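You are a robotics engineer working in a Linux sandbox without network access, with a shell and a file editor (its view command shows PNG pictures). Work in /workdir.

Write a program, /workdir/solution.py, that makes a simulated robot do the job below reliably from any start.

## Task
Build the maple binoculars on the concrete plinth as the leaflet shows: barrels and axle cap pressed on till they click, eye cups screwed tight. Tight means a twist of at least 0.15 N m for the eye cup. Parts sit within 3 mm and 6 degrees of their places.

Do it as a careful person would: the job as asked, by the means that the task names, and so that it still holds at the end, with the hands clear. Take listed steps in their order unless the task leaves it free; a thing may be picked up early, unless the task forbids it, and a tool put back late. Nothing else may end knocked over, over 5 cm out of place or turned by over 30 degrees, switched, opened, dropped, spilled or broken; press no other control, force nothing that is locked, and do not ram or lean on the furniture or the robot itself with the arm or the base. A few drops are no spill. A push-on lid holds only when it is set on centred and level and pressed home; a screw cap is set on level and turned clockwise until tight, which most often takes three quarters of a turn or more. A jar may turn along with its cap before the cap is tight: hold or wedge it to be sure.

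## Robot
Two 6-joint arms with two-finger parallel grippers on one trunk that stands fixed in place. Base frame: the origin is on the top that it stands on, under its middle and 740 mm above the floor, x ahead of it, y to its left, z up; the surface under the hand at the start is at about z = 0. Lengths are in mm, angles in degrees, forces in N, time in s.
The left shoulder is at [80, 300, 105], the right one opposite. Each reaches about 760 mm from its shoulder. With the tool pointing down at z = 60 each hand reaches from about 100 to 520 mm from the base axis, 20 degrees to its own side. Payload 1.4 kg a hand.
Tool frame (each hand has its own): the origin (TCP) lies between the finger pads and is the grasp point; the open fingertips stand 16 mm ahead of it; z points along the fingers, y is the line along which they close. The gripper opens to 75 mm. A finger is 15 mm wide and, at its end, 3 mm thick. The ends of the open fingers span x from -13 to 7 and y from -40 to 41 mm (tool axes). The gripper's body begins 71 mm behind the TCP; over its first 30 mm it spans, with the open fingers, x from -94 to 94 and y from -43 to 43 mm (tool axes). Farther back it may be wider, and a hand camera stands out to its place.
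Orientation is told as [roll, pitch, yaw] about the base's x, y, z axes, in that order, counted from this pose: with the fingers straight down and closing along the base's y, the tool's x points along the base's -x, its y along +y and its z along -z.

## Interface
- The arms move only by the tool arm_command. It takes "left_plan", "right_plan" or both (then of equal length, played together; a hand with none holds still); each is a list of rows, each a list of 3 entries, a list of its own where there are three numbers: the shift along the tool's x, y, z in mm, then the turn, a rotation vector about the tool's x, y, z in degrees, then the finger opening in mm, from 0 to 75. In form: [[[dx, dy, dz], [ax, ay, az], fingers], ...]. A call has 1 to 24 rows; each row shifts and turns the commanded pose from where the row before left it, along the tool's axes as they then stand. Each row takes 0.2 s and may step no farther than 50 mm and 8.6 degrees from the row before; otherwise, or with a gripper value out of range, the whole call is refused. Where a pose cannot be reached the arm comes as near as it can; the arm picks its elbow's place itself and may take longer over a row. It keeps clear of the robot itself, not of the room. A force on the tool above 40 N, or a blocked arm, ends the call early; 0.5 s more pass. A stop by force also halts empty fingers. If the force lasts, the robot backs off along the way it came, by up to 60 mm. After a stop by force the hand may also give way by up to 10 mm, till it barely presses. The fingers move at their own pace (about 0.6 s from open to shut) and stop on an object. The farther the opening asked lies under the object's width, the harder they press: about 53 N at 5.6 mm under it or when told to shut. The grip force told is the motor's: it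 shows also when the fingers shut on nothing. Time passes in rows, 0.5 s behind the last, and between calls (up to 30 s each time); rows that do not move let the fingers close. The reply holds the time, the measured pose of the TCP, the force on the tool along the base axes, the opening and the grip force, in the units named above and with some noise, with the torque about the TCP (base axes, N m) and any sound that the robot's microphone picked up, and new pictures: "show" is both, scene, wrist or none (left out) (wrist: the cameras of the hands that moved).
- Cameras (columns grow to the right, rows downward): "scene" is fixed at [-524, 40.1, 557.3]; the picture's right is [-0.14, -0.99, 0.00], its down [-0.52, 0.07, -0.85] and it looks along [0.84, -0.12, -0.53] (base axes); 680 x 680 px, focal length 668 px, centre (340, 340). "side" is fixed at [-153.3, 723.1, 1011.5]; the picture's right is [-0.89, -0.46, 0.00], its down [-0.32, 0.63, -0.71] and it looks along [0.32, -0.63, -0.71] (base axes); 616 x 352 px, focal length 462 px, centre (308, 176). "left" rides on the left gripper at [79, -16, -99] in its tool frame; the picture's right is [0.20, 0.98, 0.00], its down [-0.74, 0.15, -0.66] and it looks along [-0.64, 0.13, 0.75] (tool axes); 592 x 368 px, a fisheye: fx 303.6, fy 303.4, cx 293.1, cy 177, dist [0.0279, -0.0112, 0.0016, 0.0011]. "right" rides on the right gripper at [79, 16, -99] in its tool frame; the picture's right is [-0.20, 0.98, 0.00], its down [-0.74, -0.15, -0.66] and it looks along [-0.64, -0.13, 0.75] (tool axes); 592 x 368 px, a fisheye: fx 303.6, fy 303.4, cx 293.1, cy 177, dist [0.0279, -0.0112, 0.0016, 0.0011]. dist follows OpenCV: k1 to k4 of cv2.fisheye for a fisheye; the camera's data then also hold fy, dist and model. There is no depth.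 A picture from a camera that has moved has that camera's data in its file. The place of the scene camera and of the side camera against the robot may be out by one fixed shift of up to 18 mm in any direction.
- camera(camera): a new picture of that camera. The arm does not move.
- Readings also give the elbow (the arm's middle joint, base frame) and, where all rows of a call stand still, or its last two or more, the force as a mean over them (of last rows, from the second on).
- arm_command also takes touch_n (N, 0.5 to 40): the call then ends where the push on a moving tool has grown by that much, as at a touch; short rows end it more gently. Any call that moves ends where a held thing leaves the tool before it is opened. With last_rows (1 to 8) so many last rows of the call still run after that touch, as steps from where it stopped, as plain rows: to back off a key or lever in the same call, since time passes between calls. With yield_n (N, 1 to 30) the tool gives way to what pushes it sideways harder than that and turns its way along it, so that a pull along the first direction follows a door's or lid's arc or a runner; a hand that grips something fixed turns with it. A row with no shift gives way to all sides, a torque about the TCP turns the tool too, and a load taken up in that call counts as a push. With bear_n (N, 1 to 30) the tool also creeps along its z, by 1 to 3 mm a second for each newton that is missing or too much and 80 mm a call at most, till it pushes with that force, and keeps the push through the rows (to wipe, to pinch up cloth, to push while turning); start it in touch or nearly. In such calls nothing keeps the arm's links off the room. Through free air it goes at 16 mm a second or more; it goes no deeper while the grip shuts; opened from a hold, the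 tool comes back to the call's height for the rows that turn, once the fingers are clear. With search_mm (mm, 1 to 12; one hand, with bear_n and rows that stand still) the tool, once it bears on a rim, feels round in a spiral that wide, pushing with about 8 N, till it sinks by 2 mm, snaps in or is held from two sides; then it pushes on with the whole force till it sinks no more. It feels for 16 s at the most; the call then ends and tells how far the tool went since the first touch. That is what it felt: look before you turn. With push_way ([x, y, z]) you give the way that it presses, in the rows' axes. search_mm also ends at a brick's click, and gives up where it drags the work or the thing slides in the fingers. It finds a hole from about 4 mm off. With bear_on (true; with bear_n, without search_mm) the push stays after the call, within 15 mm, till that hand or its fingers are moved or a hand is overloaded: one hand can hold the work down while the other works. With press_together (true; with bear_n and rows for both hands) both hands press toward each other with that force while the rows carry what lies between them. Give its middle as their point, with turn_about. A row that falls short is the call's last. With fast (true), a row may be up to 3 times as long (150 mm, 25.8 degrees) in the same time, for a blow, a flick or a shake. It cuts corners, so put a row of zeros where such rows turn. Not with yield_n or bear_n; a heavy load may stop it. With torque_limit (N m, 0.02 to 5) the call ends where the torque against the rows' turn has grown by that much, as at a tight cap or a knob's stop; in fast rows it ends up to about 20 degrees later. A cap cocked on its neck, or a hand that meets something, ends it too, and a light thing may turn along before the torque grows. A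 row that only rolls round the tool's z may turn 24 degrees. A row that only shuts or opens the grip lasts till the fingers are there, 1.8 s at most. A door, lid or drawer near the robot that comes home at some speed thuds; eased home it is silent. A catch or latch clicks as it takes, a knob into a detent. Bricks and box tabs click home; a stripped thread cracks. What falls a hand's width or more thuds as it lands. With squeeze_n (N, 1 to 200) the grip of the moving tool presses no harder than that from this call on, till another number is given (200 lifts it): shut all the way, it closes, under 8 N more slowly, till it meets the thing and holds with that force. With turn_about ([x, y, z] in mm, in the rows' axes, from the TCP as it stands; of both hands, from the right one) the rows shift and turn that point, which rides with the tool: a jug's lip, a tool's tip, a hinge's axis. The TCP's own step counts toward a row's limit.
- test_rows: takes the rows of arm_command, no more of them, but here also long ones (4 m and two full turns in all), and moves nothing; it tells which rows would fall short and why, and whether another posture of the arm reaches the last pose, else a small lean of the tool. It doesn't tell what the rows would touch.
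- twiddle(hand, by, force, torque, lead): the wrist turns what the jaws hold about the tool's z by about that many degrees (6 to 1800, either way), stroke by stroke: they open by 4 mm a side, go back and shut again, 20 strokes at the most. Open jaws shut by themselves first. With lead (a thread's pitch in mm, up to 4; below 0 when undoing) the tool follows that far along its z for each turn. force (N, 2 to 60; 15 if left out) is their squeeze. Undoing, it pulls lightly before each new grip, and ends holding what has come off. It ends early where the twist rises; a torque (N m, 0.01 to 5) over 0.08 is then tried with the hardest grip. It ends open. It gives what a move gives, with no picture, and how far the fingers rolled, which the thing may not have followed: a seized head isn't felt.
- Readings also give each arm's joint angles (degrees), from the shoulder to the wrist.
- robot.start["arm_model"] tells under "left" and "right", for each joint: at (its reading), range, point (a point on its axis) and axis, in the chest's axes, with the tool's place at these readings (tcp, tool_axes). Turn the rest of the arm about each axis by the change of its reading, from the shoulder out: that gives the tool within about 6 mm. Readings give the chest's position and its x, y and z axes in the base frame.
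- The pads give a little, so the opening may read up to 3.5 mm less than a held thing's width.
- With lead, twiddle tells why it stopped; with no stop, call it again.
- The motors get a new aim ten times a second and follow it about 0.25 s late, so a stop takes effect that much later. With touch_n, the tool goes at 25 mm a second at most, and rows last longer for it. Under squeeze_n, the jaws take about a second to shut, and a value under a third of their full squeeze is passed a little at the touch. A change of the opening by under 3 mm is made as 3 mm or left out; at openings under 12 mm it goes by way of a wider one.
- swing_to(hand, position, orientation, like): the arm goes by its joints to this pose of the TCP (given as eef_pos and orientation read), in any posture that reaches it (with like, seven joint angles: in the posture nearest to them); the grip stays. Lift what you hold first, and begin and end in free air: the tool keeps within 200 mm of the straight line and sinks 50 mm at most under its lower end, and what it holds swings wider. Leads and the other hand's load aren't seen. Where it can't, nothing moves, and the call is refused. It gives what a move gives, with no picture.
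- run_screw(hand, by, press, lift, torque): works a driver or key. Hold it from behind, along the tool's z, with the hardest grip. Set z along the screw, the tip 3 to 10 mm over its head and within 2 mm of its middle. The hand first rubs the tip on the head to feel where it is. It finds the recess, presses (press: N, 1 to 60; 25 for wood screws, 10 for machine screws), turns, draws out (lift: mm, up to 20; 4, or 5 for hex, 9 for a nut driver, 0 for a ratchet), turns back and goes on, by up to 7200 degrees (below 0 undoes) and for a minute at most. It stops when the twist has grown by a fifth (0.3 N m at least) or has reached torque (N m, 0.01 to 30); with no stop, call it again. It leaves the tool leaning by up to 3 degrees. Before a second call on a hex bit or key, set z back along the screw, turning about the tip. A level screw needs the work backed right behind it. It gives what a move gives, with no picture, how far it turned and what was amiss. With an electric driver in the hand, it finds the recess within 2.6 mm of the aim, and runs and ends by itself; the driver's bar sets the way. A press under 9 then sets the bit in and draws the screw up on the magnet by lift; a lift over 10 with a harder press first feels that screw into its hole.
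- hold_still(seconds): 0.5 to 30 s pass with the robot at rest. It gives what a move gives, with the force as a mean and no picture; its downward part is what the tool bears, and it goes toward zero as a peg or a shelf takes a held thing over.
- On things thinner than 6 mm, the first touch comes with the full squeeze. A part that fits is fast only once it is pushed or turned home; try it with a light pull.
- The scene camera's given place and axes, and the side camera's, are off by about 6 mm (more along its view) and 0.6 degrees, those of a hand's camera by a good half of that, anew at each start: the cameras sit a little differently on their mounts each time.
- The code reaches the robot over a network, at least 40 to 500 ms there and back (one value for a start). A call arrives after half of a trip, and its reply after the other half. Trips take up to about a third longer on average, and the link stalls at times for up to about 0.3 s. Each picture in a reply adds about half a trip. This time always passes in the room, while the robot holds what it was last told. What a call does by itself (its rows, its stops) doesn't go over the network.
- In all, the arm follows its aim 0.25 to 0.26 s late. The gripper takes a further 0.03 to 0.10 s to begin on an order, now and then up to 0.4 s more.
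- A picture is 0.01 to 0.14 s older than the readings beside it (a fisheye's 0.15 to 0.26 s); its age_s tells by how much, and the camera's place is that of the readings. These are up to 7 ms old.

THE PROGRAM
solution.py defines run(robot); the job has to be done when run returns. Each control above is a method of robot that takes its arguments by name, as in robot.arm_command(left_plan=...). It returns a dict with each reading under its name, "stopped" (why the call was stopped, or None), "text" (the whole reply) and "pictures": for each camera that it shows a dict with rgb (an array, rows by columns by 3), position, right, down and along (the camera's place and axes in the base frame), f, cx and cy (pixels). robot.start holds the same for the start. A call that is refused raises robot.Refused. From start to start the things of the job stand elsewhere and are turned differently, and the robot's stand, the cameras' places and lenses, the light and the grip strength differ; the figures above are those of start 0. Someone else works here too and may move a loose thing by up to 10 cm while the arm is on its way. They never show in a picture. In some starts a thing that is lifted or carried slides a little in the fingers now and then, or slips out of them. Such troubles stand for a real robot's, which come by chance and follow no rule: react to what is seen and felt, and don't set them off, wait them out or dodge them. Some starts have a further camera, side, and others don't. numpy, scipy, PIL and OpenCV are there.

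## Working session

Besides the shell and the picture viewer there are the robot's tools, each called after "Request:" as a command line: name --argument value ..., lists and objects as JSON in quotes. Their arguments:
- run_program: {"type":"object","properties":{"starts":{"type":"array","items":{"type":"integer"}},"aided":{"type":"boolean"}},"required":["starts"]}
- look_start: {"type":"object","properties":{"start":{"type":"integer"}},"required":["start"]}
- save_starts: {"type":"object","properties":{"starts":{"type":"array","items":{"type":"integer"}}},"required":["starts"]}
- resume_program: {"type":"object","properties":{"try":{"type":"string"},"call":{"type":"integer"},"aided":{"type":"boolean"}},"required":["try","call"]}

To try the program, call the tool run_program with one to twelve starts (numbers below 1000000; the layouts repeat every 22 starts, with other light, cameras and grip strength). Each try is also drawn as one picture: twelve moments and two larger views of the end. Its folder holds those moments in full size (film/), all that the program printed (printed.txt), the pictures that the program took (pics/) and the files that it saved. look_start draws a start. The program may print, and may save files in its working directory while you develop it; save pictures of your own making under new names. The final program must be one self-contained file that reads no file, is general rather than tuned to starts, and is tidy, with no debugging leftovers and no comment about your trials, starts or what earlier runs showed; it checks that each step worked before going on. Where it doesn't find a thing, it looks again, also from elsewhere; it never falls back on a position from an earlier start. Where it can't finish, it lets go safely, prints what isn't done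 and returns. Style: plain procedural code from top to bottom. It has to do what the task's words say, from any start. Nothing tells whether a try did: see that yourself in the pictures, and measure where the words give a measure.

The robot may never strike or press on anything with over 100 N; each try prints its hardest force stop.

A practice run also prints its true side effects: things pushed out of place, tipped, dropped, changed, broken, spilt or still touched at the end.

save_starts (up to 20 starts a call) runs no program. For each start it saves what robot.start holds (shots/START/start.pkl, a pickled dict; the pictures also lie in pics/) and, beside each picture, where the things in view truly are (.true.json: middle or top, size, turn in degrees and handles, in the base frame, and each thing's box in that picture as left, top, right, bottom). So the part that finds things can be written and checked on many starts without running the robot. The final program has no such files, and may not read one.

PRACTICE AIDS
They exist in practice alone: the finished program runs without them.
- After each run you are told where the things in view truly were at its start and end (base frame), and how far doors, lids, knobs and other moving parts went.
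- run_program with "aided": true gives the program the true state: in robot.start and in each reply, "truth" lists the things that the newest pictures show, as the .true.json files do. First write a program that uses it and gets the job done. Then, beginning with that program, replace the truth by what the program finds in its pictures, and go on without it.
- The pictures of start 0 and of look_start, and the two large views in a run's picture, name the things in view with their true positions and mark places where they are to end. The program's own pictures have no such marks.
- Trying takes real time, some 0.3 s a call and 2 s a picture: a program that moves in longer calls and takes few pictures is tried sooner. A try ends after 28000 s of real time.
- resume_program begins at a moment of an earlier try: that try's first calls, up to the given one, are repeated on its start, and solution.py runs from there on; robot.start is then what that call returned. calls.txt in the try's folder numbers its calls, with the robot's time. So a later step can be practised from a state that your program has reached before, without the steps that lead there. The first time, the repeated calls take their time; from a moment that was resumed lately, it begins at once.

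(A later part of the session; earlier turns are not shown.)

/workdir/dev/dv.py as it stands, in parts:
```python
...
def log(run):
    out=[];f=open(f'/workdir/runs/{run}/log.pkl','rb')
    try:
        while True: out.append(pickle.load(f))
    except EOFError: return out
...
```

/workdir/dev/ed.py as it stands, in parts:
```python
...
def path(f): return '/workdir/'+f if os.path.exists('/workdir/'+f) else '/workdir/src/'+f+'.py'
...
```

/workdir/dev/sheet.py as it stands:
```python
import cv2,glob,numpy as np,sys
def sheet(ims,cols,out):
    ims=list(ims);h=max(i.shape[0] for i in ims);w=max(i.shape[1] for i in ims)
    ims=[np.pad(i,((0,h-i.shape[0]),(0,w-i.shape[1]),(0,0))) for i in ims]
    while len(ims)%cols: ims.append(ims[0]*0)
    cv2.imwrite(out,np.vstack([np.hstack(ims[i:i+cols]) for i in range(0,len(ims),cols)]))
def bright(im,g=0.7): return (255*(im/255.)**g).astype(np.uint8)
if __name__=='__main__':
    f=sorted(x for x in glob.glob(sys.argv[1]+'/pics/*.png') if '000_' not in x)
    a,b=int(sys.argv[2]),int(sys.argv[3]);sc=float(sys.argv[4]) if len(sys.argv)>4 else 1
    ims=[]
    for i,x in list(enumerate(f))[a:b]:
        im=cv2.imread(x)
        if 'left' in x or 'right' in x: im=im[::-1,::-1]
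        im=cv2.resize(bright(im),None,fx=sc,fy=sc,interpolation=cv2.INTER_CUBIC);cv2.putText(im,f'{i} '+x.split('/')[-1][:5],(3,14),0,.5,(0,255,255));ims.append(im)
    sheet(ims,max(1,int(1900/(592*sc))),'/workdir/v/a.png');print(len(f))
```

Request:
run_program --starts '[44,45,46,47,48,49,50,51,52,53]' --aided true

```text
start 44: the program ran to its end; ended at 1163 s after 563 calls; force stops 0; side effects: none; picture: runs/041_start44/film.png
truly, at the start (base frame, mm): concrete plinth middle [227.0, -72.0, 16.0], turned 133.0 degrees; axle bridge middle [331.0, -27.0, 37.0], turned 118.0 degrees; eyepiece yoke middle [378.0, -261.0, 6.0], turned 28.0 degrees; lens hood middle [64.0, -147.0, 17.0], turned 147.0 degrees; objective lens middle [195.0, 225.0, 8.0], turned -170.0 degrees; prism housing middle [111.0, 93.0, 39.0], turned 2.0 degrees; lens hood middle [280.0, -325.0, 17.0], turned -99.0 degrees; objective lens middle [231.0, -438.0, 8.0], turned 91.0 degrees; prism housing middle [718.0, -339.0, 39.0], turned -155.0 degrees; long eyepiece middle [94.0, -82.0, 13.0], turned 119.0 degrees; short eyepiece middle [495.0, -250.0, 7.0], turned 10.0 degrees; dioptre ring middle [553.0, -333.0, 6.0], turned -95.0 degrees; focus ring middle [233.0, 161.0, 7.0], turned 14.0 degrees; maple barrel middle [181.0, -192.0, 24.0], turned 156.0 degrees; eye cup middle [-13.0, 186.0, 9.0], turned -147.0 degrees; maple barrel middle [703.0, -218.0, 24.0], turned 10.0 degrees
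truly, at the end (base frame, mm): concrete plinth middle [227.0, -72.0, 16.0], turned 133.0 degrees; axle bridge middle [350.0, -37.0, 53.0], turned -133.0 degrees; eyepiece yoke middle [378.0, -261.0, 6.0], turned 28.0 degrees; lens hood middle [64.0, -147.0, 17.0], turned 147.0 degrees; objective lens middle [200.0, 230.0, 8.0], turned -170.0 degrees; prism housing middle [90.0, 86.0, 39.0], turned 46.0 degrees; lens hood middle [268.0, -329.0, 17.0], turned -101.0 degrees; objective lens middle [231.0, -438.0, 8.0], turned 91.0 degrees; prism housing middle [718.0, -339.0, 39.0], turned -155.0 degrees; long eyepiece middle [-8.0, -72.0, 11.0], turned 43.0 degrees; short eyepiece middle [495.0, -250.0, 7.0], turned 10.0 degrees; dioptre ring middle [553.0, -333.0, 6.0], turned -95.0 degrees; focus ring middle [233.0, 161.0, 7.0], turned 14.0 degrees; maple barrel middle [181.0, -192.0, 24.0], turned 156.0 degrees; eye cup middle [-13.0, 186.0, 9.0], turned -147.0 degrees; maple barrel middle [703.0, -218.0, 24.0], turned 10.0 degrees
149 DROPPED bridge z69 s66 -> [] mine []
219 LOST bridge
313 DROPPED prism housing z49 s57 -> [(39, 0), (39, 0)] mine ['0', '0']
400 DROPPED long eyepiece z90 s14 -> [(11, 90)] mine ['89']
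400 Trying again: no way.
402 Trying again: no way.
403 Trying again: no way.
404 Trying again: no way.
405 Trying again: no way.
406 Trying again: no way.
407 Trying again: no way.
408 Trying again: no way.
409 Trying again: no way.
411 Trying again: no way.
412 Trying again: no way.
413 Trying again: no way.
413 trouble too many tries have failed
500 DROPPED lens z99 s3 -> [] mine ['0', '0']
563 dev calls
calls 563 looks 177 real 1006 cpu 116 []

start 45: the program ran to its end; ended at 721 s after 356 calls; force stops 0; side effects: none; picture: runs/041_start45/film.png
truly, at the start (base frame, mm): concrete plinth middle [375.0, -214.0, 16.0], turned -47.0 degrees; axle bridge middle [146.0, -5.0, 37.0], turned -45.0 degrees; eyepiece yoke middle [267.0, -102.0, 6.0], turned 16.0 degrees; lens hood middle [182.0, -181.0, 17.0], turned 85.0 degrees; objective lens middle [239.0, -315.0, 8.0], turned -160.0 degrees; prism housing middle [196.0, 150.0, 39.0], turned 116.0 degrees; lens hood middle [356.0, -362.0, 17.0], turned -100.0 degrees; objective lens middle [656.0, -438.0, 8.0], turned 179.0 degrees; prism housing middle [432.0, -437.0, 39.0], turned -148.0 degrees; long eyepiece middle [180.0, 43.0, 13.0], turned -77.0 degrees; short eyepiece middle [620.0, -323.0, 7.0], turned 87.0 degrees; dioptre ring middle [477.0, -199.0, 6.0], turned 118.0 degrees; focus ring middle [69.0, -152.0, 7.0], turned 12.0 degrees; maple barrel middle [271.0, 74.0, 24.0], turned 138.0 degrees; eye cup middle [329.0, 0.0, 9.0], turned -151.0 degrees; maple barrel middle [508.0, -294.0, 24.0], turned -128.0 degrees
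truly, at the end (base frame, mm): concrete plinth middle [375.0, -214.0, 16.0], turned -47.0 degrees; axle bridge middle [136.0, 7.0, 37.0], turned 179.0 degrees; eyepiece yoke middle [268.0, -102.0, 6.0], turned 6.0 degrees; lens hood middle [183.0, -181.0, 17.0], turned 85.0 degrees; objective lens middle [241.0, -318.0, 8.0], turned -160.0 degrees; prism housing middle [196.0, 150.0, 39.0], turned 116.0 degrees; lens hood middle [339.0, -319.0, 17.0], turned -126.0 degrees; objective lens middle [656.0, -438.0, 8.0], turned 179.0 degrees; prism housing middle [332.0, -581.0, 39.0], turned -143.0 degrees; long eyepiece middle [400.0, -420.0, 13.0], turned -36.0 degrees; short eyepiece middle [620.0, -323.0, 7.0], turned 87.0 degrees; dioptre ring middle [477.0, -199.0, 6.0], turned 118.0 degrees; focus ring middle [136.0, -174.0, 7.0], turned 77.0 degrees; maple barrel middle [273.0, 76.0, 24.0], turned 108.0 degrees; eye cup middle [364.0, 58.0, 9.0], turned 158.0 degrees; maple barrel middle [508.0, -294.0, 24.0], turned -128.0 degrees
60 DROPPED prism housing z49 s67 -> [(39, 0), (39, 0)] mine ['0', '0']
81 DROPPED bridge z67 s67 -> [] mine ['0']
100 DROPPED prism housing z93 s17 -> [(39, 0), (22, 90)] mine ['0', '90']
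124   UP [(39, 0), (39, 0)]
144 DROPPED eye cup z101 s2 -> [(9, 180)] mine ['0', '0']
163 DROPPED yoke z101 s19 -> [] mine ['0']
183 DROPPED focus ring z97 s27 -> [(7, 180)] mine ['0']
201 DROPPED lens hood z100 s20 -> [(17, 0), (17, 0)] mine ['0', '0']
220 DROPPED lens z100 s20 -> [] mine ['0', '0']
231 trouble the grip on the eye cup has failed
255 DROPPED axle cap z100 s20 -> [] mine ['90']
297   UP []
315 DROPPED lens hood z101 s15 -> [(17, 0), (17, 0)] mine ['0', '0']
333 DROPPED long eyepiece z91 s8 -> [(11, 90)] mine ['90']
356   UP [(13, 180)]
calls 356 looks 87 real 649 cpu 38 []

start 46: the program ran to its end; ended at 1226 s after 561 calls; force stops 0; side effects: bn tip on the floor; picture: runs/041_start46/film.png
truly, at the start (base frame, mm): concrete plinth middle [259.0, -258.0, 16.0], turned 140.0 degrees; axle bridge middle [440.0, -168.0, 37.0], turned 137.0 degrees; eyepiece yoke middle [413.0, -326.0, 6.0], turned -99.0 degrees; lens hood middle [123.0, -128.0, 17.0], turned -124.0 degrees; objective lens middle [163.0, -11.0, 8.0], turned 131.0 degrees; prism housing middle [314.0, 43.0, 39.0], turned 45.0 degrees; lens hood middle [605.0, -496.0, 17.0], turned 62.0 degrees; objective lens middle [699.0, -513.0, 8.0], turned -18.0 degrees; prism housing middle [611.0, -335.0, 39.0], turned 131.0 degrees; long eyepiece middle [347.0, -13.0, 13.0], turned 164.0 degrees; short eyepiece middle [757.0, -323.0, 7.0], turned 80.0 degrees; dioptre ring middle [546.0, -307.0, 6.0], turned -1.0 degrees; focus ring middle [205.0, 78.0, 7.0], turned 15.0 degrees; maple barrel middle [295.0, -123.0, 24.0], turned 132.0 degrees; eye cup middle [279.0, 200.0, 9.0], turned -178.0 degrees; maple barrel middle [232.0, -409.0, 24.0], turned -20.0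 degrees
truly, at the end (base frame, mm): concrete plinth middle [259.0, -258.0, 16.0], turned 140.0 degrees; axle bridge middle [401.0, -613.0, 37.0], turned -62.0 degrees; eyepiece yoke middle [413.0, -326.0, 6.0], turned -99.0 degrees; lens hood middle [94.0, -87.0, 17.0], turned -118.0 degrees; objective lens middle [158.0, -6.0, 8.0], turned 133.0 degrees; prism housing middle [275.0, -31.0, 39.0], turned 138.0 degrees; lens hood middle [605.0, -496.0, 17.0], turned 62.0 degrees; objective lens middle [699.0, -513.0, 8.0], turned -18.0 degrees; prism housing middle [611.0, -335.0, 39.0], turned 131.0 degrees; long eyepiece middle [348.0, -13.0, 13.0], turned 160.0 degrees; short eyepiece middle [757.0, -323.0, 7.0], turned 80.0 degrees; dioptre ring middle [546.0, -307.0, 6.0], turned -1.0 degrees; focus ring middle [204.0, 76.0, 7.0], turned 6.0 degrees; maple barrel middle [297.0, -121.0, 24.0], turned 107.0 degrees; eye cup middle [306.0, 260.0, 9.0], turned 158.0 degrees; maple barrel middle [232.0, -409.0, 24.0], turned -20.0 degrees
64 DROPPED bridge z40 s62 -> [] mine ['92']
86   UP []
108 DROPPED prism housing z57 s67 -> [(39, 0), (39, 0)] mine ['0', '0']
126 DROPPED lens z98 s21 -> [] mine ['0', '0']
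143 DROPPED eye cup z100 s17 -> [(9, 0)] mine ['0', '0']
160 DROPPED long eyepiece z91 s1 -> [(13, 0)] mine ['0']
179 DROPPED lens hood z100 s4 -> [(17, 0), (17, 0)] mine ['0', '0']
196 DROPPED focus ring z102 s15 -> [(7, 0)] mine ['0']
212 DROPPED prism housing z99 s12 -> [(22, 90), (39, 0)] mine ['0', '90']
224 Trying again: the right arm was stopped on its way.
226 Trying again: the prism housing has slipped out.
230   UP [(39, 0), (39, 0)]
338 DROPPED axle cap z90 s13 -> [] mine []
427 LOST axle cap
533 DROPPED lens hood z98 s10 -> [(17, 0), (17, 0)] mine ['0', '0']
561 dev calls
calls 561 looks 146 real 1004 cpu 70 ['#224 stopped in row 10 (right hand): the held thing left the tool; the']

start 47: the program ran to its end; ended at 1131 s after 561 calls; force stops 0; side effects: none; picture: runs/041_start47/film.png
truly, at the start (base frame, mm): concrete plinth middle [358.0, -205.0, 16.0], turned 122.0 degrees; axle bridge middle [426.0, -83.0, 37.0], turned 161.0 degrees; eyepiece yoke middle [623.0, -346.0, 6.0], turned 51.0 degrees; lens hood middle [271.0, -36.0, 17.0], turned -114.0 degrees; objective lens middle [123.0, 66.0, 8.0], turned -177.0 degrees; prism housing middle [176.0, -117.0, 39.0], turned -170.0 degrees; lens hood middle [222.0, -290.0, 17.0], turned -151.0 degrees; objective lens middle [404.0, -378.0, 8.0], turned 74.0 degrees; prism housing middle [725.0, -298.0, 39.0], turned 38.0 degrees; long eyepiece middle [231.0, 83.0, 13.0], turned 25.0 degrees; short eyepiece middle [600.0, -249.0, 7.0], turned -68.0 degrees; dioptre ring middle [509.0, -286.0, 6.0], turned 28.0 degrees; focus ring middle [160.0, 195.0, 7.0], turned 38.0 degrees; maple barrel middle [349.0, 139.0, 24.0], turned -145.0 degrees; eye cup middle [354.0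, 15.0, 9.0], turned 113.0 degrees; maple barrel middle [512.0, -517.0, 24.0], turned -168.0 degrees
truly, at the end (base frame, mm): concrete plinth middle [358.0, -205.0, 16.0], turned 122.0 degrees; axle bridge middle [437.0, -92.0, 37.0], turned -130.0 degrees; eyepiece yoke middle [623.0, -346.0, 6.0], turned 51.0 degrees; lens hood middle [300.0, -42.0, 17.0], turned -116.0 degrees; objective lens middle [123.0, 66.0, 8.0], turned -177.0 degrees; prism housing middle [366.0, -513.0, 39.0], turned -171.0 degrees; lens hood middle [222.0, -290.0, 17.0], turned -151.0 degrees; objective lens middle [245.0, -494.0, 8.0], turned 65.0 degrees; prism housing middle [725.0, -298.0, 39.0], turned 38.0 degrees; long eyepiece middle [119.0, -36.0, 13.0], turned -142.0 degrees; short eyepiece middle [600.0, -249.0, 7.0], turned -68.0 degrees; dioptre ring middle [509.0, -286.0, 6.0], turned 28.0 degrees; focus ring middle [201.0, 28.0, 7.0], turned 81.0 degrees; maple barrel middle [349.0, 139.0, 24.0], turned -145.0 degrees; eye cup middle [435.0, -44.0, 15.0], turned -48.0 degrees; maple barrel middle [512.0, -517.0, 24.0], turned -168.0 degrees
70 DROPPED bridge z93 s64 -> [] mine ['0']
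91 DROPPED prism housing z87 s62 -> [(39, 0), (22, 90)] mine ['0', '89']
135   UP [(39, 0), (39, 0)]
155 DROPPED lens hood z101 s15 -> [(17, 0), (17, 0)] mine ['0', '0']
173 DROPPED lens z91 s1 -> [] mine ['0', '90']
200   UP []
220 DROPPED prism housing z95 s9 -> [(39, 0), (22, 90)] mine ['0', '91']
243   UP [(39, 0), (39, 0)]
263 DROPPED lens hood z96 s20 -> [(17, 0), (17, 0)] mine ['0', '0']
280 DROPPED long eyepiece z92 s14 -> [(11, 90)] mine ['90']
301   UP [(13, 0)]
319 DROPPED eye cup z98 s1 -> [(9, 0)] mine ['0', '0']
340 DROPPED axle cap z100 s6 -> [] mine ['0']
363 DROPPED focus ring z51 s7 -> [(13, 90)] mine ['90']
381 Trying again: the hand does not get round the focus ring.
401 Trying again: the hand does not get round the focus ring.
436   UP [(7, 180)]
507 DROPPED eye cup z100 s14 -> [(15, 155)] mine ['0', '82']
511 Trying again: the eye cup is not where it was.
555 Trying again: the eye cup is not where it was.
561 dev calls
calls 561 looks 138 real 988 cpu 62 []

start 48: the program ran to its end; ended at 809 s after 398 calls; force stops 0; side effects: none; picture: runs/041_start48/film.png
truly, at the start (base frame, mm): concrete plinth middle [376.0, -221.0, 16.0], turned -45.0 degrees; axle bridge middle [398.0, -21.0, 37.0], turned -60.0 degrees; eyepiece yoke middle [759.0, -472.0, 6.0], turned 163.0 degrees; lens hood middle [534.0, -232.0, 17.0], turned -112.0 degrees; objective lens middle [151.0, -212.0, 8.0], turned -78.0 degrees; prism housing middle [208.0, 0.0, 39.0], turned 61.0 degrees; lens hood middle [588.0, -340.0, 17.0], turned 40.0 degrees; objective lens middle [760.0, -277.0, 8.0], turned -135.0 degrees; prism housing middle [262.0, -299.0, 39.0], turned -179.0 degrees; long eyepiece middle [315.0, -54.0, 13.0], turned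 -163.0 degrees; short eyepiece middle [585.0, -424.0, 7.0], turned -142.0 degrees; dioptre ring middle [450.0, -348.0, 6.0], turned 169.0 degrees; focus ring middle [254.0, -87.0, 7.0], turned 3.0 degrees; maple barrel middle [126.0, 96.0, 24.0], turned 139.0 degrees; eye cup middle [110.0, -7.0, 9.0], turned -71.0 degrees; maple barrel middle [313.0, -371.0, 24.0], turned 53.0 degrees
truly, at the end (base frame, mm): concrete plinth middle [376.0, -221.0, 16.0], turned -45.0 degrees; axle bridge middle [391.0, -1.0, 37.0], turned 165.0 degrees; eyepiece yoke middle [759.0, -472.0, 6.0], turned 163.0 degrees; lens hood middle [281.0, -501.0, 17.0], turned 127.0 degrees; objective lens middle [154.0, -202.0, 8.0], turned -78.0 degrees; prism housing middle [260.0, 66.0, 39.0], turned 55.0 degrees; lens hood middle [588.0, -340.0, 17.0], turned 40.0 degrees; objective lens middle [760.0, -277.0, 8.0], turned -135.0 degrees; prism housing middle [297.0, -243.0, 39.0], turned 163.0 degrees; long eyepiece middle [300.0, -139.0, 13.0], turned -149.0 degrees; short eyepiece middle [585.0, -424.0, 7.0], turned -142.0 degrees; dioptre ring middle [450.0, -348.0, 6.0], turned 169.0 degrees; focus ring middle [244.0, -68.0, 7.0], turned -69.0 degrees; maple barrel middle [126.0, 96.0, 24.0], turned 139.0 degrees; eye cup middle [382.0, -480.0, 9.0], turned 126.0 degrees; maple barrel middle [313.0, -371.0, 24.0], turned 53.0 degrees
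55 DROPPED prism housing z85 s56 -> [(39, 0), (39, 0)] mine ['0', '0']
78 DROPPED bridge z80 s74 -> [] mine ['0']
96 DROPPED lens hood z97 s8 -> [(17, 0), (28, 90)] mine ['0', '91']
118   UP [(17, 0), (17, 0)]
138 DROPPED axle cap z91 s8 -> [] mine ['90']
141 Trying again: the axle cap is not where it was.
145 Trying again: the axle cap is not where it was.
150 Trying again: the axle cap is not where it was.
176 Trying again: the axle cap is not where it was.
200   UP []
220 DROPPED long eyepiece z88 s16 -> [(13, 0)] mine ['0']
223 trouble the prism housing is not where it was
247 DROPPED eye cup z100 s10 -> [(9, 0)] mine ['0', '0']
266 DROPPED focus ring z88 s20 -> [(7, 0)] mine ['0']
284 DROPPED lens z100 s9 -> [] mine ['0', '0']
305 DROPPED lens hood z97 s11 -> [(17, 0), (17, 0)] mine ['0', '0']
334 DROPPED eye cup z98 s10 -> [(13, 84)] mine ['0', '82']
373 Trying again: the eye cup is not where it was.
398   UP [(9, 0)]
calls 398 looks 99 real 722 cpu 57 []

start 49: the program ran to its end; ended at 1095 s after 561 calls; force stops 0; side effects: none; picture: runs/041_start49/film.png
truly, at the start (base frame, mm): concrete plinth middle [359.0, -176.0, 16.0], turned -121.0 degrees; axle bridge middle [446.0, -51.0, 37.0], turned 128.0 degrees; eyepiece yoke middle [461.0, -230.0, 6.0], turned 55.0 degrees; lens hood middle [323.0, 192.0, 17.0], turned -96.0 degrees; objective lens middle [226.0, 29.0, 8.0], turned 18.0 degrees; prism housing middle [131.0, 80.0, 39.0], turned 70.0 degrees; lens hood middle [396.0, -549.0, 17.0], turned 10.0 degrees; objective lens middle [493.0, -432.0, 8.0], turned -20.0 degrees; prism housing middle [574.0, -237.0, 39.0], turned 32.0 degrees; long eyepiece middle [322.0, 41.0, 13.0], turned 84.0 degrees; short eyepiece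 middle [625.0, -411.0, 7.0], turned 65.0 degrees; dioptre ring middle [507.0, -330.0, 6.0], turned 138.0 degrees; focus ring middle [244.0, -307.0, 7.0], turned -56.0 degrees; maple barrel middle [260.0, -88.0, 24.0], turned 110.0 degrees; eye cup middle [124.0, -135.0, 9.0], turned 175.0 degrees; maple barrel middle [344.0, -380.0, 24.0], turned -61.0 degrees
truly, at the end (base frame, mm): concrete plinth middle [359.0, -176.0, 16.0], turned -121.0 degrees; axle bridge middle [448.0, -33.0, 37.0], turned 143.0 degrees; eyepiece yoke middle [466.0, -229.0, 6.0], turned 58.0 degrees; lens hood middle [323.0, 192.0, 17.0], turned -96.0 degrees; objective lens middle [292.0, -560.0, 8.0], turned -162.0 degrees; prism housing middle [280.0, -472.0, 39.0], turned 173.0 degrees; lens hood middle [254.0, 39.0, 17.0], turned -72.0 degrees; objective lens middle [493.0, -432.0, 8.0], turned -20.0 degrees; prism housing middle [596.0, -263.0, 39.0], turned 5.0 degrees; long eyepiece middle [161.0, 27.0, 13.0], turned -40.0 degrees; short eyepiece middle [625.0, -411.0, 7.0], turned 65.0 degrees; dioptre ring middle [507.0, -330.0, 6.0], turned 138.0 degrees; focus ring middle [240.0, -305.0, 7.0], turned -55.0 degrees; maple barrel middle [260.0, -88.0, 24.0], turned 110.0 degrees; eye cup middle [124.0, -135.0, 9.0], turned 175.0 degrees; maple barrel middle [344.0, -380.0, 24.0], turned -61.0 degrees
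61 DROPPED bridge z76 s60 -> [] mine ['0']
82 DROPPED prism housing z57 s60 -> [(39, 0), (39, 0)] mine ['0', '0']
100 DROPPED yoke z100 s23 -> [] mine ['0']
118 DROPPED prism housing z98 s7 -> [(22, 90), (39, 0)] mine ['0', '91']
127 Trying again: the prism housing is not where it was.
131 Trying again: the prism housing is not where it was.
191   UP [(39, 0), (39, 0)]
211 DROPPED focus ring z91 s4 -> [(7, 0)] mine ['0']
233 DROPPED lens hood z96 s16 -> [(17, 0), (17, 0)] mine ['0', '0']
253 DROPPED lens z101 s2 -> [] mine ['0', '90']
279   UP []
301 DROPPED eye cup z98 s7 -> [(9, 0)] mine ['0', '82']
303 Trying again: the eye cup is not where it was.
340 Trying again: the eye cup is not where it was.
360 Trying again: the eye cup is not where it was.
382 Trying again: the eye cup is not where it was.
403 Trying again: the eye cup is not where it was.
427 Trying again: the eye cup is not where it was.
455 Trying again: the eye cup is not where it was.
471   UP [(9, 0)]
488 DROPPED long eyepiece z88 s17 -> [(11, 90)] mine ['89']
515   UP [(13, 180)]
533 DROPPED lens hood z97 s6 -> [(28, 90), (17, 0)] mine ['0', '91']
555   UP [(17, 0), (17, 0)]
561 dev calls
calls 561 looks 157 real 1006 cpu 77 []

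start 50: the program ran to its end; ended at 1213 s after 562 calls; force stops 0; side effects: none; picture: runs/041_start50/film.png
truly, at the start (base frame, mm): concrete plinth middle [372.0, -174.0, 16.0], turned -44.0 degrees; axle bridge middle [471.0, -102.0, 37.0], turned 117.0 degrees; eyepiece yoke middle [589.0, -241.0, 6.0], turned 37.0 degrees; lens hood middle [245.0, -81.0, 17.0], turned -60.0 degrees; objective lens middle [276.0, 92.0, 8.0], turned -25.0 degrees; prism housing middle [84.0, 91.0, 39.0], turned -100.0 degrees; lens hood middle [243.0, -328.0, 17.0], turned -111.0 degrees; objective lens middle [652.0, -428.0, 8.0], turned 111.0 degrees; prism housing middle [742.0, -455.0, 39.0], turned -62.0 degrees; long eyepiece middle [318.0, 45.0, 13.0], turned 167.0 degrees; short eyepiece middle [503.0, -474.0, 7.0], turned -33.0 degrees; dioptre ring middle [277.0, -399.0, 6.0], turned 88.0 degrees; focus ring middle [274.0, -10.0, 7.0], turned 25.0 degrees; maple barrel middle [127.0, -23.0, 24.0], turned -160.0 degrees; eye cup middle [86.0, -110.0, 9.0], turned 103.0 degrees; maple barrel middle [165.0, -257.0, 24.0], turned 149.0 degrees
truly, at the end (base frame, mm): concrete plinth middle [372.0, -174.0, 16.0], turned -44.0 degrees; axle bridge middle [476.0, -68.0, 37.0], turned 152.0 degrees; eyepiece yoke middle [584.0, -235.0, 6.0], turned 59.0 degrees; lens hood middle [238.0, -76.0, 17.0], turned -59.0 degrees; objective lens middle [273.0, 86.0, 8.0], turned -11.0 degrees; prism housing middle [391.0, -454.0, 39.0], turned 112.0 degrees; lens hood middle [243.0, -328.0, 17.0], turned -111.0 degrees; objective lens middle [652.0, -428.0, 8.0], turned 111.0 degrees; prism housing middle [742.0, -455.0, 39.0], turned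 -62.0 degrees; long eyepiece middle [146.0, -5.0, 13.0], turned -66.0 degrees; short eyepiece middle [503.0, -474.0, 7.0], turned -33.0 degrees; dioptre ring middle [277.0, -399.0, 6.0], turned 88.0 degrees; focus ring middle [243.0, -7.0, 7.0], turned 162.0 degrees; maple barrel middle [294.0, -540.0, 38.0], turned -131.0 degrees; eye cup middle [86.0, -110.0, 9.0], turned 103.0 degrees; maple barrel middle [165.0, -257.0, 24.0], turned 149.0 degrees
66 DROPPED prism housing z47 s69 -> [(22, 90), (39, 0)] mine ['0', '90']
115   UP [(39, 0), (39, 0)]
140 DROPPED bridge z85 s66 -> [] mine ['0']
161 DROPPED focus ring z101 s6 -> [(7, 180)] mine ['0']
182 DROPPED axle cap z94 s3 -> [] mine ['0']
202 DROPPED eye cup z101 s14 -> [(9, 0)] mine ['0', '83']
226   UP [(9, 0)]
246 DROPPED lens z96 s10 -> [] mine ['0', '0']
265 DROPPED long eyepiece z93 s6 -> [(11, 90)] mine ['90']
298   UP [(13, 0)]
318 DROPPED lens hood z98 s24 -> [(17, 0), (17, 0)] mine ['0', '0']
337 DROPPED yoke z98 s20 -> [] mine ['0']
414 DROPPED eye cup z99 s8 -> [(9, 0)] mine ['0', '82']
420 Trying again: the eye cup is not where it was.
465 Trying again: the eye cup is not where it was.
540 Trying again: lacking.
562 dev calls
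calls 562 looks 152 real 1021 cpu 78 []

start 51: the program ran to its end; ended at 1330 s after 561 calls; force stops 0; side effects: none; picture: runs/041_start51/film.png
truly, at the start (base frame, mm): concrete plinth middle [386.0, 168.0, 16.0], turned -8.0 degrees; axle bridge middle [456.0, 317.0, 37.0], turned -75.0 degrees; eyepiece yoke middle [344.0, -215.0, 6.0], turned -41.0 degrees; lens hood middle [295.0, 302.0, 17.0], turned -5.0 degrees; objective lens middle [190.0, 169.0, 8.0], turned 170.0 degrees; prism housing middle [298.0, 396.0, 39.0], turned -138.0 degrees; lens hood middle [114.0, -23.0, 17.0], turned -105.0 degrees; objective lens middle [119.0, 88.0, 8.0], turned -139.0 degrees; prism housing middle [442.0, -42.0, 39.0], turned 51.0 degrees; long eyepiece middle [602.0, 504.0, 13.0], turned -57.0 degrees; short eyepiece middle [438.0, -258.0, 7.0], turned 5.0 degrees; dioptre ring middle [455.0, 73.0, 6.0], turned 4.0 degrees; focus ring middle [491.0, 492.0, 7.0], turned 109.0 degrees; maple barrel middle [386.0, 557.0, 24.0], turned -131.0 degrees; eye cup middle [408.0, 449.0, 9.0], turned 151.0 degrees; maple barrel middle [306.0, -79.0, 24.0], turned -162.0 degrees
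truly, at the end (base frame, mm): concrete plinth middle [386.0, 168.0, 16.0], turned -8.0 degrees; axle bridge middle [411.0, 379.0, 37.0], turned -32.0 degrees; eyepiece yoke middle [344.0, -215.0, 6.0], turned -41.0 degrees; lens hood middle [295.0, 302.0, 17.0], turned -5.0 degrees; objective lens middle [190.0, 169.0, 8.0], turned 170.0 degrees; prism housing middle [291.0, 470.0, 30.0], turned -176.0 degrees; lens hood middle [114.0, -23.0, 17.0], turned -105.0 degrees; objective lens middle [119.0, 88.0, 8.0], turned -139.0 degrees; prism housing middle [442.0, -42.0, 39.0], turned 51.0 degrees; long eyepiece middle [602.0, 504.0, 13.0], turned -57.0 degrees; short eyepiece middle [438.0, -258.0, 7.0], turned 5.0 degrees; dioptre ring middle [455.0, 73.0, 6.0], turned 4.0 degrees; focus ring middle [491.0, 492.0, 7.0], turned 109.0 degrees; maple barrel middle [386.0, 557.0, 24.0], turned -131.0 degrees; eye cup middle [408.0, 449.0, 9.0], turned 151.0 degrees; maple barrel middle [306.0, -79.0, 24.0], turned -162.0 degrees
62 DROPPED bridge z77 s70 -> [] mine ['0']
95 DROPPED prism housing z66 s59 -> [(39, 0), (30, 90)] mine ['0', '83']
97 Trying again: the prism housing is not where it was.
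117 Trying again: the prism housing is not where it was.
135 Trying again: the prism housing is not where it was.
199 Trying again: lacking.
241 Trying again: the prism housing is not where it was.
268 Trying again: the prism housing is not where it was.
309 Trying again: the prism housing is not where it was.
346 Trying again: the prism housing is not where it was.
412 Trying again: the prism housing is not where it was.
446 Trying again: the prism housing is not where it was.
496 Trying again: the prism housing is not where it was.
537 Trying again: the prism housing is not where it was.
537 trouble too many tries have failed
561 dev calls
calls 561 looks 203 real 1154 cpu 128 ['#19  the right forearm leant on something, up to 15 N', '#20  the right forearm leant on something, up to 18 N', '#22  the right forearm leant on something, up to 16 N', '#23  the right forearm leant on something, up to 17 N']

start 52: the program ran to its end; ended at 1442 s after 561 calls; force stops 0; side effects: bn tip on the floor; picture: runs/041_start52/film.png
truly, at the start (base frame, mm): concrete plinth middle [338.0, -200.0, 16.0], turned -107.0 degrees; axle bridge middle [478.0, -258.0, 37.0], turned -89.0 degrees; eyepiece yoke middle [508.0, -525.0, 6.0], turned 140.0 degrees; lens hood middle [453.0, 84.0, 17.0], turned -95.0 degrees; objective lens middle [264.0, -18.0, 8.0], turned 65.0 degrees; prism housing middle [579.0, 75.0, 39.0], turned 61.0 degrees; lens hood middle [320.0, -406.0, 17.0], turned 44.0 degrees; objective lens middle [113.0, -579.0, 8.0], turned 149.0 degrees; prism housing middle [408.0, -555.0, 39.0], turned 154.0 degrees; long eyepiece middle [379.0, 198.0, 13.0], turned 105.0 degrees; short eyepiece middle [314.0, -497.0, 7.0], turned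 -103.0 degrees; dioptre ring middle [201.0, -264.0, 6.0], turned 131.0 degrees; focus ring middle [456.0, 243.0, 7.0], turned -129.0 degrees; maple barrel middle [416.0, -36.0, 24.0], turned -88.0 degrees; eye cup middle [220.0, -125.0, 9.0], turned 61.0 degrees; maple barrel middle [193.0, -453.0, 24.0], turned 145.0 degrees
truly, at the end (base frame, mm): concrete plinth middle [338.0, -200.0, 16.0], turned -107.0 degrees; axle bridge middle [490.0, -263.0, 37.0], turned -99.0 degrees; eyepiece yoke middle [508.0, -520.0, 6.0], turned 158.0 degrees; lens hood middle [453.0, 84.0, 17.0], turned -95.0 degrees; objective lens middle [264.0, -18.0, 8.0], turned 65.0 degrees; prism housing middle [579.0, 75.0, 39.0], turned 61.0 degrees; lens hood middle [314.0, -365.0, 17.0], turned 44.0 degrees; objective lens middle [113.0, -579.0, 8.0], turned 149.0 degrees; prism housing middle [217.0, -616.0, 22.0], turned -5.0 degrees; long eyepiece middle [379.0, 198.0, 13.0], turned 105.0 degrees; short eyepiece middle [314.0, -497.0, 7.0], turned -103.0 degrees; dioptre ring middle [201.0, -264.0, 6.0], turned 131.0 degrees; focus ring middle [456.0, 243.0, 7.0], turned -129.0 degrees; maple barrel middle [416.0, -36.0, 24.0], turned -88.0 degrees; eye cup middle [220.0, -125.0, 9.0], turned 61.0 degrees; maple barrel middle [193.0, -453.0, 24.0], turned 145.0 degrees
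61 DROPPED prism housing z57 s70 -> [(22, 90), (39, 0)] mine ['0', '90']
83   UP [(39, 0), (39, 0)]
105 DROPPED bridge z53 s56 -> [] mine ['0']
127 DROPPED yoke z98 s22 -> [] mine ['0']
145 DROPPED lens hood z98 s23 -> [(17, 0), (17, 0)] mine ['0', '0']
256 DROPPED axle cap z101 s15 -> [] mine []
359 LOST axle cap
471 DROPPED eye cup z98 s1 -> [(9, 0), (9, 0)] mine ['0', '0']
561 dev calls
calls 561 looks 139 real 1109 cpu 70 []

start 53: the program ran to its end; ended at 943 s after 464 calls; force stops 0; side effects: none; picture: runs/041_start53/film.png
truly, at the start (base frame, mm): concrete plinth middle [298.0, -125.0, 16.0], turned -88.0 degrees; axle bridge middle [416.0, -18.0, 37.0], turned 83.0 degrees; eyepiece yoke middle [416.0, -178.0, 6.0], turned -88.0 degrees; lens hood middle [131.0, -14.0, 17.0], turned 30.0 degrees; objective lens middle [283.0, 53.0, 8.0], turned -167.0 degrees; prism housing middle [436.0, 231.0, 39.0], turned 166.0 degrees; lens hood middle [138.0, -139.0, 17.0], turned -56.0 degrees; objective lens middle [186.0, -282.0, 8.0], turned -150.0 degrees; prism housing middle [267.0, -284.0, 39.0], turned 95.0 degrees; long eyepiece middle [217.0, 204.0, 13.0], turned 43.0 degrees; short eyepiece middle [460.0, -460.0, 7.0], turned 70.0 degrees; dioptre ring middle [498.0, -352.0, 6.0], turned -89.0 degrees; focus ring middle [459.0, 114.0, 7.0], turned -157.0 degrees; maple barrel middle [342.0, 319.0, 24.0], turned -69.0 degrees; eye cup middle [252.0, 120.0, 9.0], turned -127.0 degrees; maple barrel middle [380.0, -340.0, 24.0], turned -153.0 degrees
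truly, at the end (base frame, mm): concrete plinth middle [298.0, -125.0, 16.0], turned -88.0 degrees; axle bridge middle [387.0, 72.0, 37.0], turned 98.0 degrees; eyepiece yoke middle [415.0, -185.0, 6.0], turned -93.0 degrees; lens hood middle [131.0, -14.0, 17.0], turned 30.0 degrees; objective lens middle [282.0, 45.0, 8.0], turned -167.0 degrees; prism housing middle [436.0, 231.0, 39.0], turned 166.0 degrees; lens hood middle [177.0, -148.0, 17.0], turned -75.0 degrees; objective lens middle [186.0, -282.0, 8.0], turned -150.0 degrees; prism housing middle [252.0, -305.0, 39.0], turned 5.0 degrees; long eyepiece middle [120.0, -634.0, 13.0], turned -68.0 degrees; short eyepiece middle [460.0, -460.0, 7.0], turned 70.0 degrees; dioptre ring middle [498.0, -352.0, 6.0], turned -89.0 degrees; focus ring middle [466.0, 120.0, 7.0], turned -157.0 degrees; maple barrel middle [342.0, 319.0, 24.0], turned -69.0 degrees; eye cup middle [252.0, 120.0, 9.0], turned -127.0 degrees; maple barrel middle [380.0, -340.0, 24.0], turned -153.0 degrees
73 DROPPED bridge z71 s67 -> [] mine ['0']
93 DROPPED prism housing z45 s56 -> [(39, 0), (39, 0)] mine ['0', '0']
112 DROPPED yoke z100 s16 -> [] mine ['0']
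130 DROPPED prism housing z99 s4 -> [(39, 0), (39, 0)] mine ['0', '0']
147 DROPPED lens hood z98 s15 -> [(17, 0), (17, 0)] mine ['0', '0']
167 DROPPED eye cup z99 s4 -> [(9, 0)] mine ['0', '0']
184 DROPPED eye cup z101 s0 -> [(9, 0)] mine ['0', '0']
218 DROPPED axle cap z100 s14 -> [] mine ['90']
224 Trying again: the axle cap is not where it was.
228 Trying again: the axle cap is not where it was.
234 Trying again: the axle cap is not where it was.
268   UP []
292 DROPPED focus ring z94 s2 -> [(7, 0)] mine ['0']
312 DROPPED long eyepiece z88 s22 -> [(11, 90)] mine ['88']
333 Trying again: the hand does not get round the long eyepiece.
351 Trying again: the hand does not get round the long eyepiece.
387 Trying again: the hand does not get round the long eyepiece.
420   UP [(13, 180)]
439 DROPPED lens z95 s4 -> [] mine ['0', '0']
464 DROPPED lens hood z102 s10 -> [(17, 0), (17, 0)] mine ['0', '0']
calls 464 looks 102 real 773 cpu 49 []
```

```bash
cd /workdir; head -40 runs/041_start51/log.txt | cut -c1-220; grep -h "leant\|blocked" runs/0[34]*/log.txt | cut -c1-120 | sort | uniq -c | head; grep -l "leant\|blocked" runs/0[34]*/log.txt; head -30 runs/041_start51/calls.txt | cut -c1-150
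```

```text
[6]  look r 6  bar0:86
[9]  look r 7  bar0:91
[11]  look r 7  bar0:90
[15]  look r 8  bar0:92
[17]  look r 8  
[18]  anchor moved [-0.48 -0.   -0.03  0.38  0.07  0.47] strain [-5.13  1.92  1.69  3.67  9.63  4.1 ] -> [ 0.24  0.01 -0.09 -0.38 -0.07 -0.58]
   !! #19  the right forearm leant on something, up to 15 N
   !! #20  the right forearm leant on something, up to 18 N
[21]  look l 7  hoo0:83
   !! #22  the right forearm leant on something, up to 16 N
   !! #23  the right forearm leant on something, up to 17 N
[24]  look l 11  
   !! #25  the right forearm leant on something, up to 17 N
[26]  look l 11  hoo0:81
   !! #27  the right forearm leant on something, up to 15 N
   !! #28  the right forearm leant on something, up to 18 N
   !! #29  the right forearm leant on something, up to 15 N
[30]  look l 13  hoo0:51
   !! #31  the right forearm leant on something, up to 17 N
[31]  search ['focus ring', 'dioptre ring', 'axle cap', 'long eyepiece']
   !! #32  the right forearm leant on something, up to 14 N
[35]   look l 16  
[37]   look l 17  
[41]   look r 18  
[41]  label_sign -> -4.1
[41]  label_sign -> -4.1
[41]  label_sign -> -4.1
    17 axle cap [578.81 -59.46  -0.01] slant 0.0 yaw -0 
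    13 barrel [425.63 581.28  31.1 ] slant 100.6 yaw -131 
    0 barrel [348.05 -71.81  31.29] slant 100.5 yaw -163 
    9 bridge [468.19 312.62   0.01] slant 0.1 yaw 104 
    16 dioptre ring [463.41  67.92   0.  ] slant 0.0 yaw 0 
    5 eye cup [249.67  89.92  -0.07] slant 0.0 yaw 0 
    11 eye cup [422.16 444.9   -0.02] slant 0.0 yaw -0 
    14 focus ring [505.59 487.23  -0.01] slant 0.0 yaw -0 
    3 lens [127.01  89.25   0.07] slant 0.0 yaw 0 
    4 lens [199.98 169.26   0.02] slant 0.0 yaw 0 
    6 lens hood [120.37 -22.3    0.01] slant 0.0 yaw 0 
    8 lens hood [306.65 300.    -0.01] slant 0.0 yaw -0 
    15 long eyepiece [616.48 497.4    0.01] slant 0.0 yaw -0 
      1    !! #19  the right forearm leant on something, up to 15 N
      1    !! #20  the right forearm leant on something, up to 18 N
      1    !! #22  the right forearm leant on something, up to 16 N
      1    !! #23  the right forearm leant on something, up to 17 N
      1    !! #25  the right forearm leant on something, up to 17 N
      1    !! #27  the right forearm leant on something, up to 15 N
      1    !! #28  the right forearm leant on something, up to 18 N
      1    !! #29  the right forearm leant on something, up to 15 N
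      1    !! #299 stopped in row 4 (left hand): the arm was blocked; the commanded pose is now the measured one stopped in row 
      1    !! #31  the right forearm leant on something, up to 17 N
runs/033_start29/log.txt
runs/040_start51/log.txt
runs/041_start51/log.txt
1 1.0 s swing_to
2 5.2 s arm_command
3 6.2 s swing_to
4 10.4 s arm_command
5 15.4 s arm_command
6 15.7 s camera
7 17.4 s swing_to
8 21.2 s arm_command
9 21.4 s camera
10 26.2 s arm_command
11 26.5 s camera
12 27.9 s swing_to
13 33.5 s arm_command
14 34.7 s arm_command
15 35.0 s camera
16 39.9 s arm_command
17 40.2 s camera
18 41.5 s swing_to
19 44.3 s arm_command
20 53.6 s arm_command
21 53.9 s camera
22 55.5 s swing_to
23 59.5 s arm_command
24 59.7 s camera
25 64.5 s arm_command
26 64.8 s camera
27 66.2 s swing_to
28 71.8 s arm_command
29 73.2 s arm_command
30 73.5 s camera
```

View /workdir/runs/041_start51/film.png

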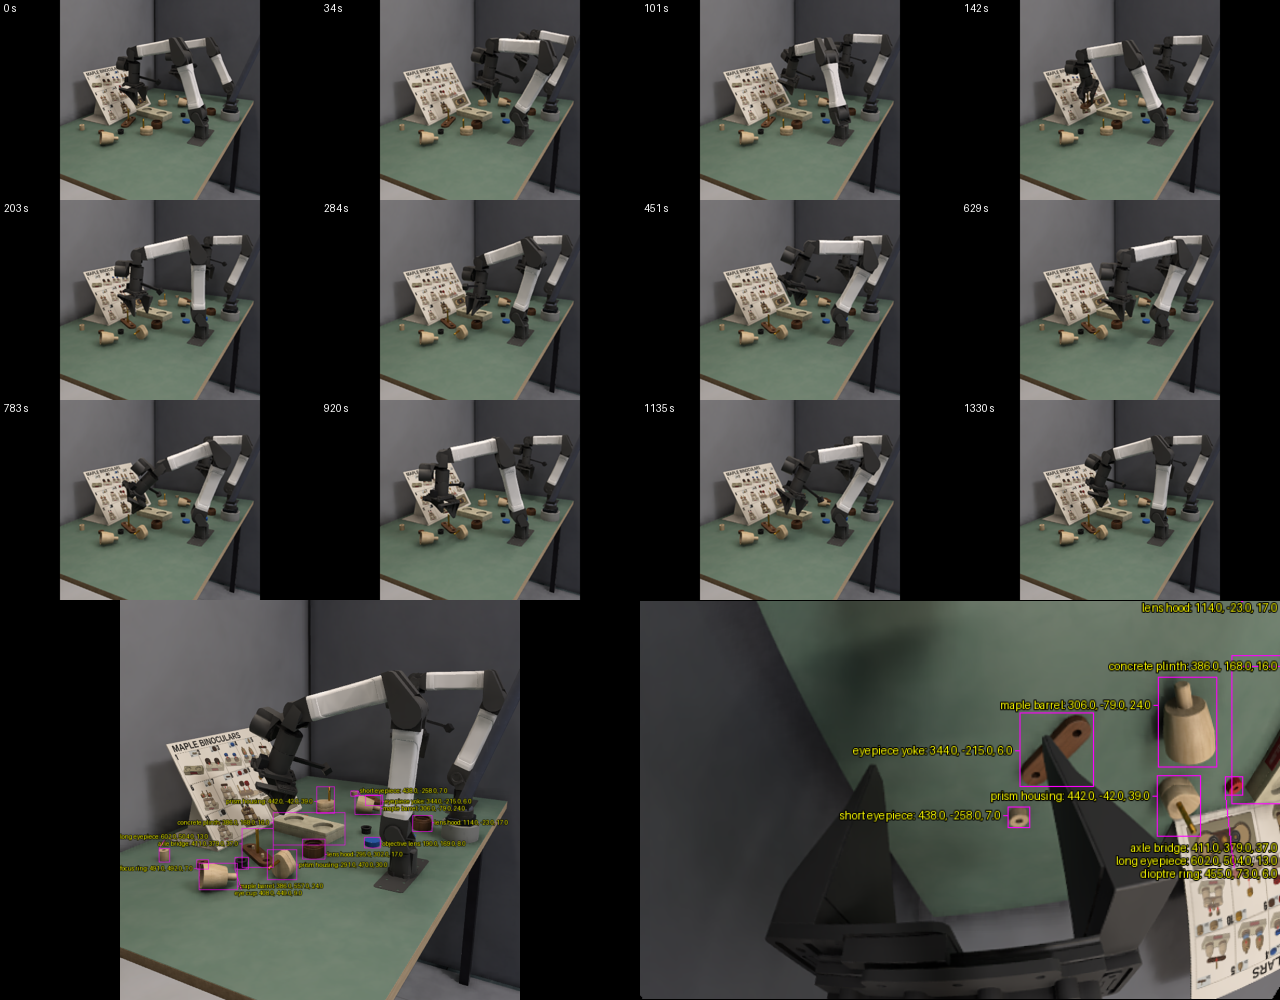

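```bash
cd /workdir; python3 - <<'E'
import sys;sys.path.insert(0,'dev')
from dv import *
for run in ('041_start51','040_start51'):
    print(run)
    for n,name,kw,r in log(run)[:42]:
        if 'right_joint angles' in r and 12<=n<=21 or n in (32,39,40) and 'right_joint angles' in r: print(n,name,r['right_joint angles'],r['right_eef_pos'],r['right_elbow'],r['right_force'],r['stopped'],[k for k in r if 'right' not in k and 'left' not in k and k not in('clock','text','stopped','truth') and 'chest' not in k])
E
grep -B6 -A3 "leant\|blocked" runs/033_start29/log.txt | cut -c1-200 | head -30;  grep -B8 -A4 "blocked" runs/040_start51/log.txt | cut -c1-200
```

```text
041_start51
12 swing_to [56.6, -30.4, 0.0, 106.4, 67.1, 108.4, 47.0] [205.3, -119.3, 239.1] [-3.0, -395.0, 333.1] [0.2, 0.0, -1.0] None []
13 arm_command [-2.6, -27.0, 0.0, 105.2, 68.8, 93.4, -17.2] [281.5, -332.7, 225.7] [-40.0, -295.9, 340.1] [-2.7, 2.5, -6.2] None []
14 arm_command [-2.5, -27.1, 0.0, 105.2, 68.7, 93.5, -17.1] [281.5, -332.8, 225.9] [-40.0, -295.9, 340.1] [0.0, 1.0, 0.1] None []
16 arm_command [-24.9, -22.1, 0.0, 108.1, 76.3, 97.4, 27.2] [238.0, -384.2, 184.6] [-12.1, -266.9, 350.0] [10.4, 27.3, 9.3] None []
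18 swing_to [-23.5, -22.2, 0.0, 108.0, 76.4, 96.4, 27.2] [241.0, -377.2, 185.6] [-12.8, -268.1, 349.1] [-0.7, -0.8, -0.4] None []
19 arm_command [-35.5, -22.4, 0.0, 109.7, 84.9, 85.3, 1.9] [191.2, -374.9, 177.1] [-6.1, -253.0, 348.7] [6.9, 18.0, 2.2] None []
20 arm_command [-35.6, -22.4, 0.0, 109.7, 84.9, 85.3, 1.9] [191.1, -374.9, 177.1] [-6.1, -253.0, 348.7] [6.7, 17.4, 1.8] None []
32 arm_command [0.9, -20.8, 0.0, 108.5, 84.2, 90.2, 2.9] [218.7, -295.9, 177.3] [-13.9, -301.2, 352.0] [-0.5, 0.8, -0.8] None []
39 arm_command [1.0, -20.8, 0.0, 108.5, 84.2, 90.2, 2.9] [218.7, -295.9, 177.3] [-13.9, -301.2, 352.0] [-0.2, 0.6, 0.0] None []
40 arm_command [19.4, 35.4, 0.0, 66.7, 30.0, 92.9, -40.5] [618.9, -141.8, 142.5] [223.2, -242.0, 320.1] [3.5, 1.8, 2.1] None []
040_start51
12 swing_to [56.1, -30.5, 0.0, 106.5, 67.0, 108.2, 46.6] [206.7, -121.1, 238.3] [-4.0, -395.1, 332.0] [-0.3, -0.8, -2.5] None []
13 arm_command [-3.4, -27.3, 0.0, 105.3, 68.8, 93.5, -17.3] [280.3, -336.1, 226.2] [-41.2, -293.9, 340.0] [-3.1, 2.2, -4.4] None []
14 arm_command [-3.3, -27.4, 0.0, 105.3, 68.8, 93.6, -17.3] [280.3, -335.9, 226.4] [-41.0, -294.0, 338.9] [1.7, -0.1, 0.7] None []
16 arm_command [-25.8, -22.3, 0.0, 108.1, 76.3, 96.0, 26.8] [238.0, -383.4, 185.5] [-12.2, -265.1, 348.9] [10.0, 25.4, 6.5] None []
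18 swing_to [-24.4, -22.7, 0.0, 107.9, 76.4, 95.0, 26.8] [240.8, -376.4, 187.8] [-15.0, -265.8, 349.0] [-0.9, -0.3, 0.4] None []
19 arm_command [0.2, -21.1, 0.0, 111.3, 82.5, 89.7, 1.6] [217.1, -297.3, 166.9] [-14.9, -299.9, 351.0] [0.2, 0.4, -0.7] None []
20 arm_command [0.2, -21.2, 0.0, 111.2, 82.5, 89.7, 1.6] [217.4, -297.3, 167.4] [-14.9, -299.9, 351.0] [0.6, 1.4, -1.3] None []
32 swing_to [0.1, -21.2, 0.0, 111.0, 82.6, 89.7, 1.6] [217.7, -297.4, 168.4] [-16.0, -300.0, 351.0] [0.6, 0.6, -1.7] None []
39 arm_command [19.4, 35.0, 0.0, 66.5, 30.8, 93.1, -40.4] [617.0, -144.0, 145.8] [222.2, -243.1, 321.1] [-0.7, -0.2, -0.6] None []
[598]     settle 2 steps [ 0.57  0.67  3.28  5.72 -4.14  1.86] -> [ 1.25  1.81  4.03  5.73 -4.06  1.79] 9.0
[599]     look r 18 HELD 90% step [-0.32 -0.21  0.51  0.5  -1.15 -0.62] yok1:92 hou2:93 bar7:95 hou10:95 bri11:85 rin16:89 cap17:91
[601]     settle 2 steps [ 1.33  1.86  4.21  5.78 -4.03  1.75] -> [ 1.17  1.63  3.81  5.3  -3.7   1.74] 8.3
[601]    line_up -> PECK want [-0.02 -0.  ] got [-2.52  0.04] yaw 0.00 0.00
[602]    dip -> al/ac [-2.11  1.33] over-top -1.8 over-seat 5.4 tilt [6.19 0.06] yaw 0.0 F [1.6, 1.9, 0.8] w 14.3 
[603]    dip -> al/ac [-2.12  0.87] over-top -1.7 over-seat 5.4 tilt [6.19 0.04] yaw 0.0 F [3.3, 3.9, 3.4] w 14.3 
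   !! #605 stopped in row 4 (right hand): the arm was blocked; the commanded pose is now the measured one stops so far: 1 | stopped in row 4 (right hand): the arm was blocked; the commanded pose is no
   !! #606  stops so far: 1
   !! #607  stops so far: 1
[607]    press_home -> al/ac [-2.1   0.89] over-top -1.9 over-seat 5.2 tilt [6.21 0.04] yaw 0.0 F [0.0, -0.8, -0.4] w 14.3 
[286]     settle 2 steps [ 0.68 -0.22  0.22  0.31 -1.12 -2.17] -> [ 0.09 -0.81  0.08  0.63 -1.21 -3.12] 2.6
[287]     look l 18 HELD 93% step [ 0.06  0.3   0.02 -0.16 -0.03  0.07] hoo6:62 bar13:94
[290]     settle 3 steps [ 0.46  0.8   0.    0.68 -1.25 -2.84] -> [-0.07  0.3   0.03  0.22 -0.95 -1.58] 1.0
[291]     look l 18 HELD 92% step [ 0.08  0.31  0.03 -0.21 -0.03  0.1 ] hoo6:71 bar13:93
[292]     settle 1 steps [-0.44 -0.45 -0.11  0.22 -0.91 -1.72] -> [-0.05  0.18 -0.12  0.43 -1.05 -2.25] 0.7
[293]     look l 18 HELD 94% step [ 0.04  0.3   0.07 -0.17 -0.12  0.08] hoo6:68 bar13:95
[293]    line_up -> PECK want [0.1  0.04] got [ 0.22 -0.13] yaw 0.00 0.00
[294]    dip -> al/ac [0.81 0.32] over-top 0.1 over-seat 7.4 tilt [0.62 0.66] yaw 0.0 F [-1.5, 0.5, 1.2] w 14.7 
   !! #299 stopped in row 4 (left hand): the arm was blocked; the commanded pose is now the measured one stopped in row 4 (left hand): the arm was blocked; the commanded pose is now the measured one
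[300]     anchor moved [ 0.02 -0.1   0.12 -0.2   0.22 -0.11] strain [0. 0. 0. 0. 0. 0.] -> [-0.04 -0.05 -0.42  0.07 -0.21  0.13]
[301]    press -> al/ac [ 1.25 -0.04] over-top 0.2 over-seat 7.5 tilt [0.64 0.59] yaw 0.0 F [1.3, -0.3, 0.8] w 14.7 
[302]    dip -> al/ac [ 1.31 -0.47] over-top 0.1 over-seat 7.4 tilt [0.59 0.67] yaw 0.0 F [2.0, -1.6, -0.2] w 14.7 
[303]     look l 18 HELD 93% step [-0.46  0.82  0.16 -0.57 -0.43  0.27] hoo6:70 bar13:94
```

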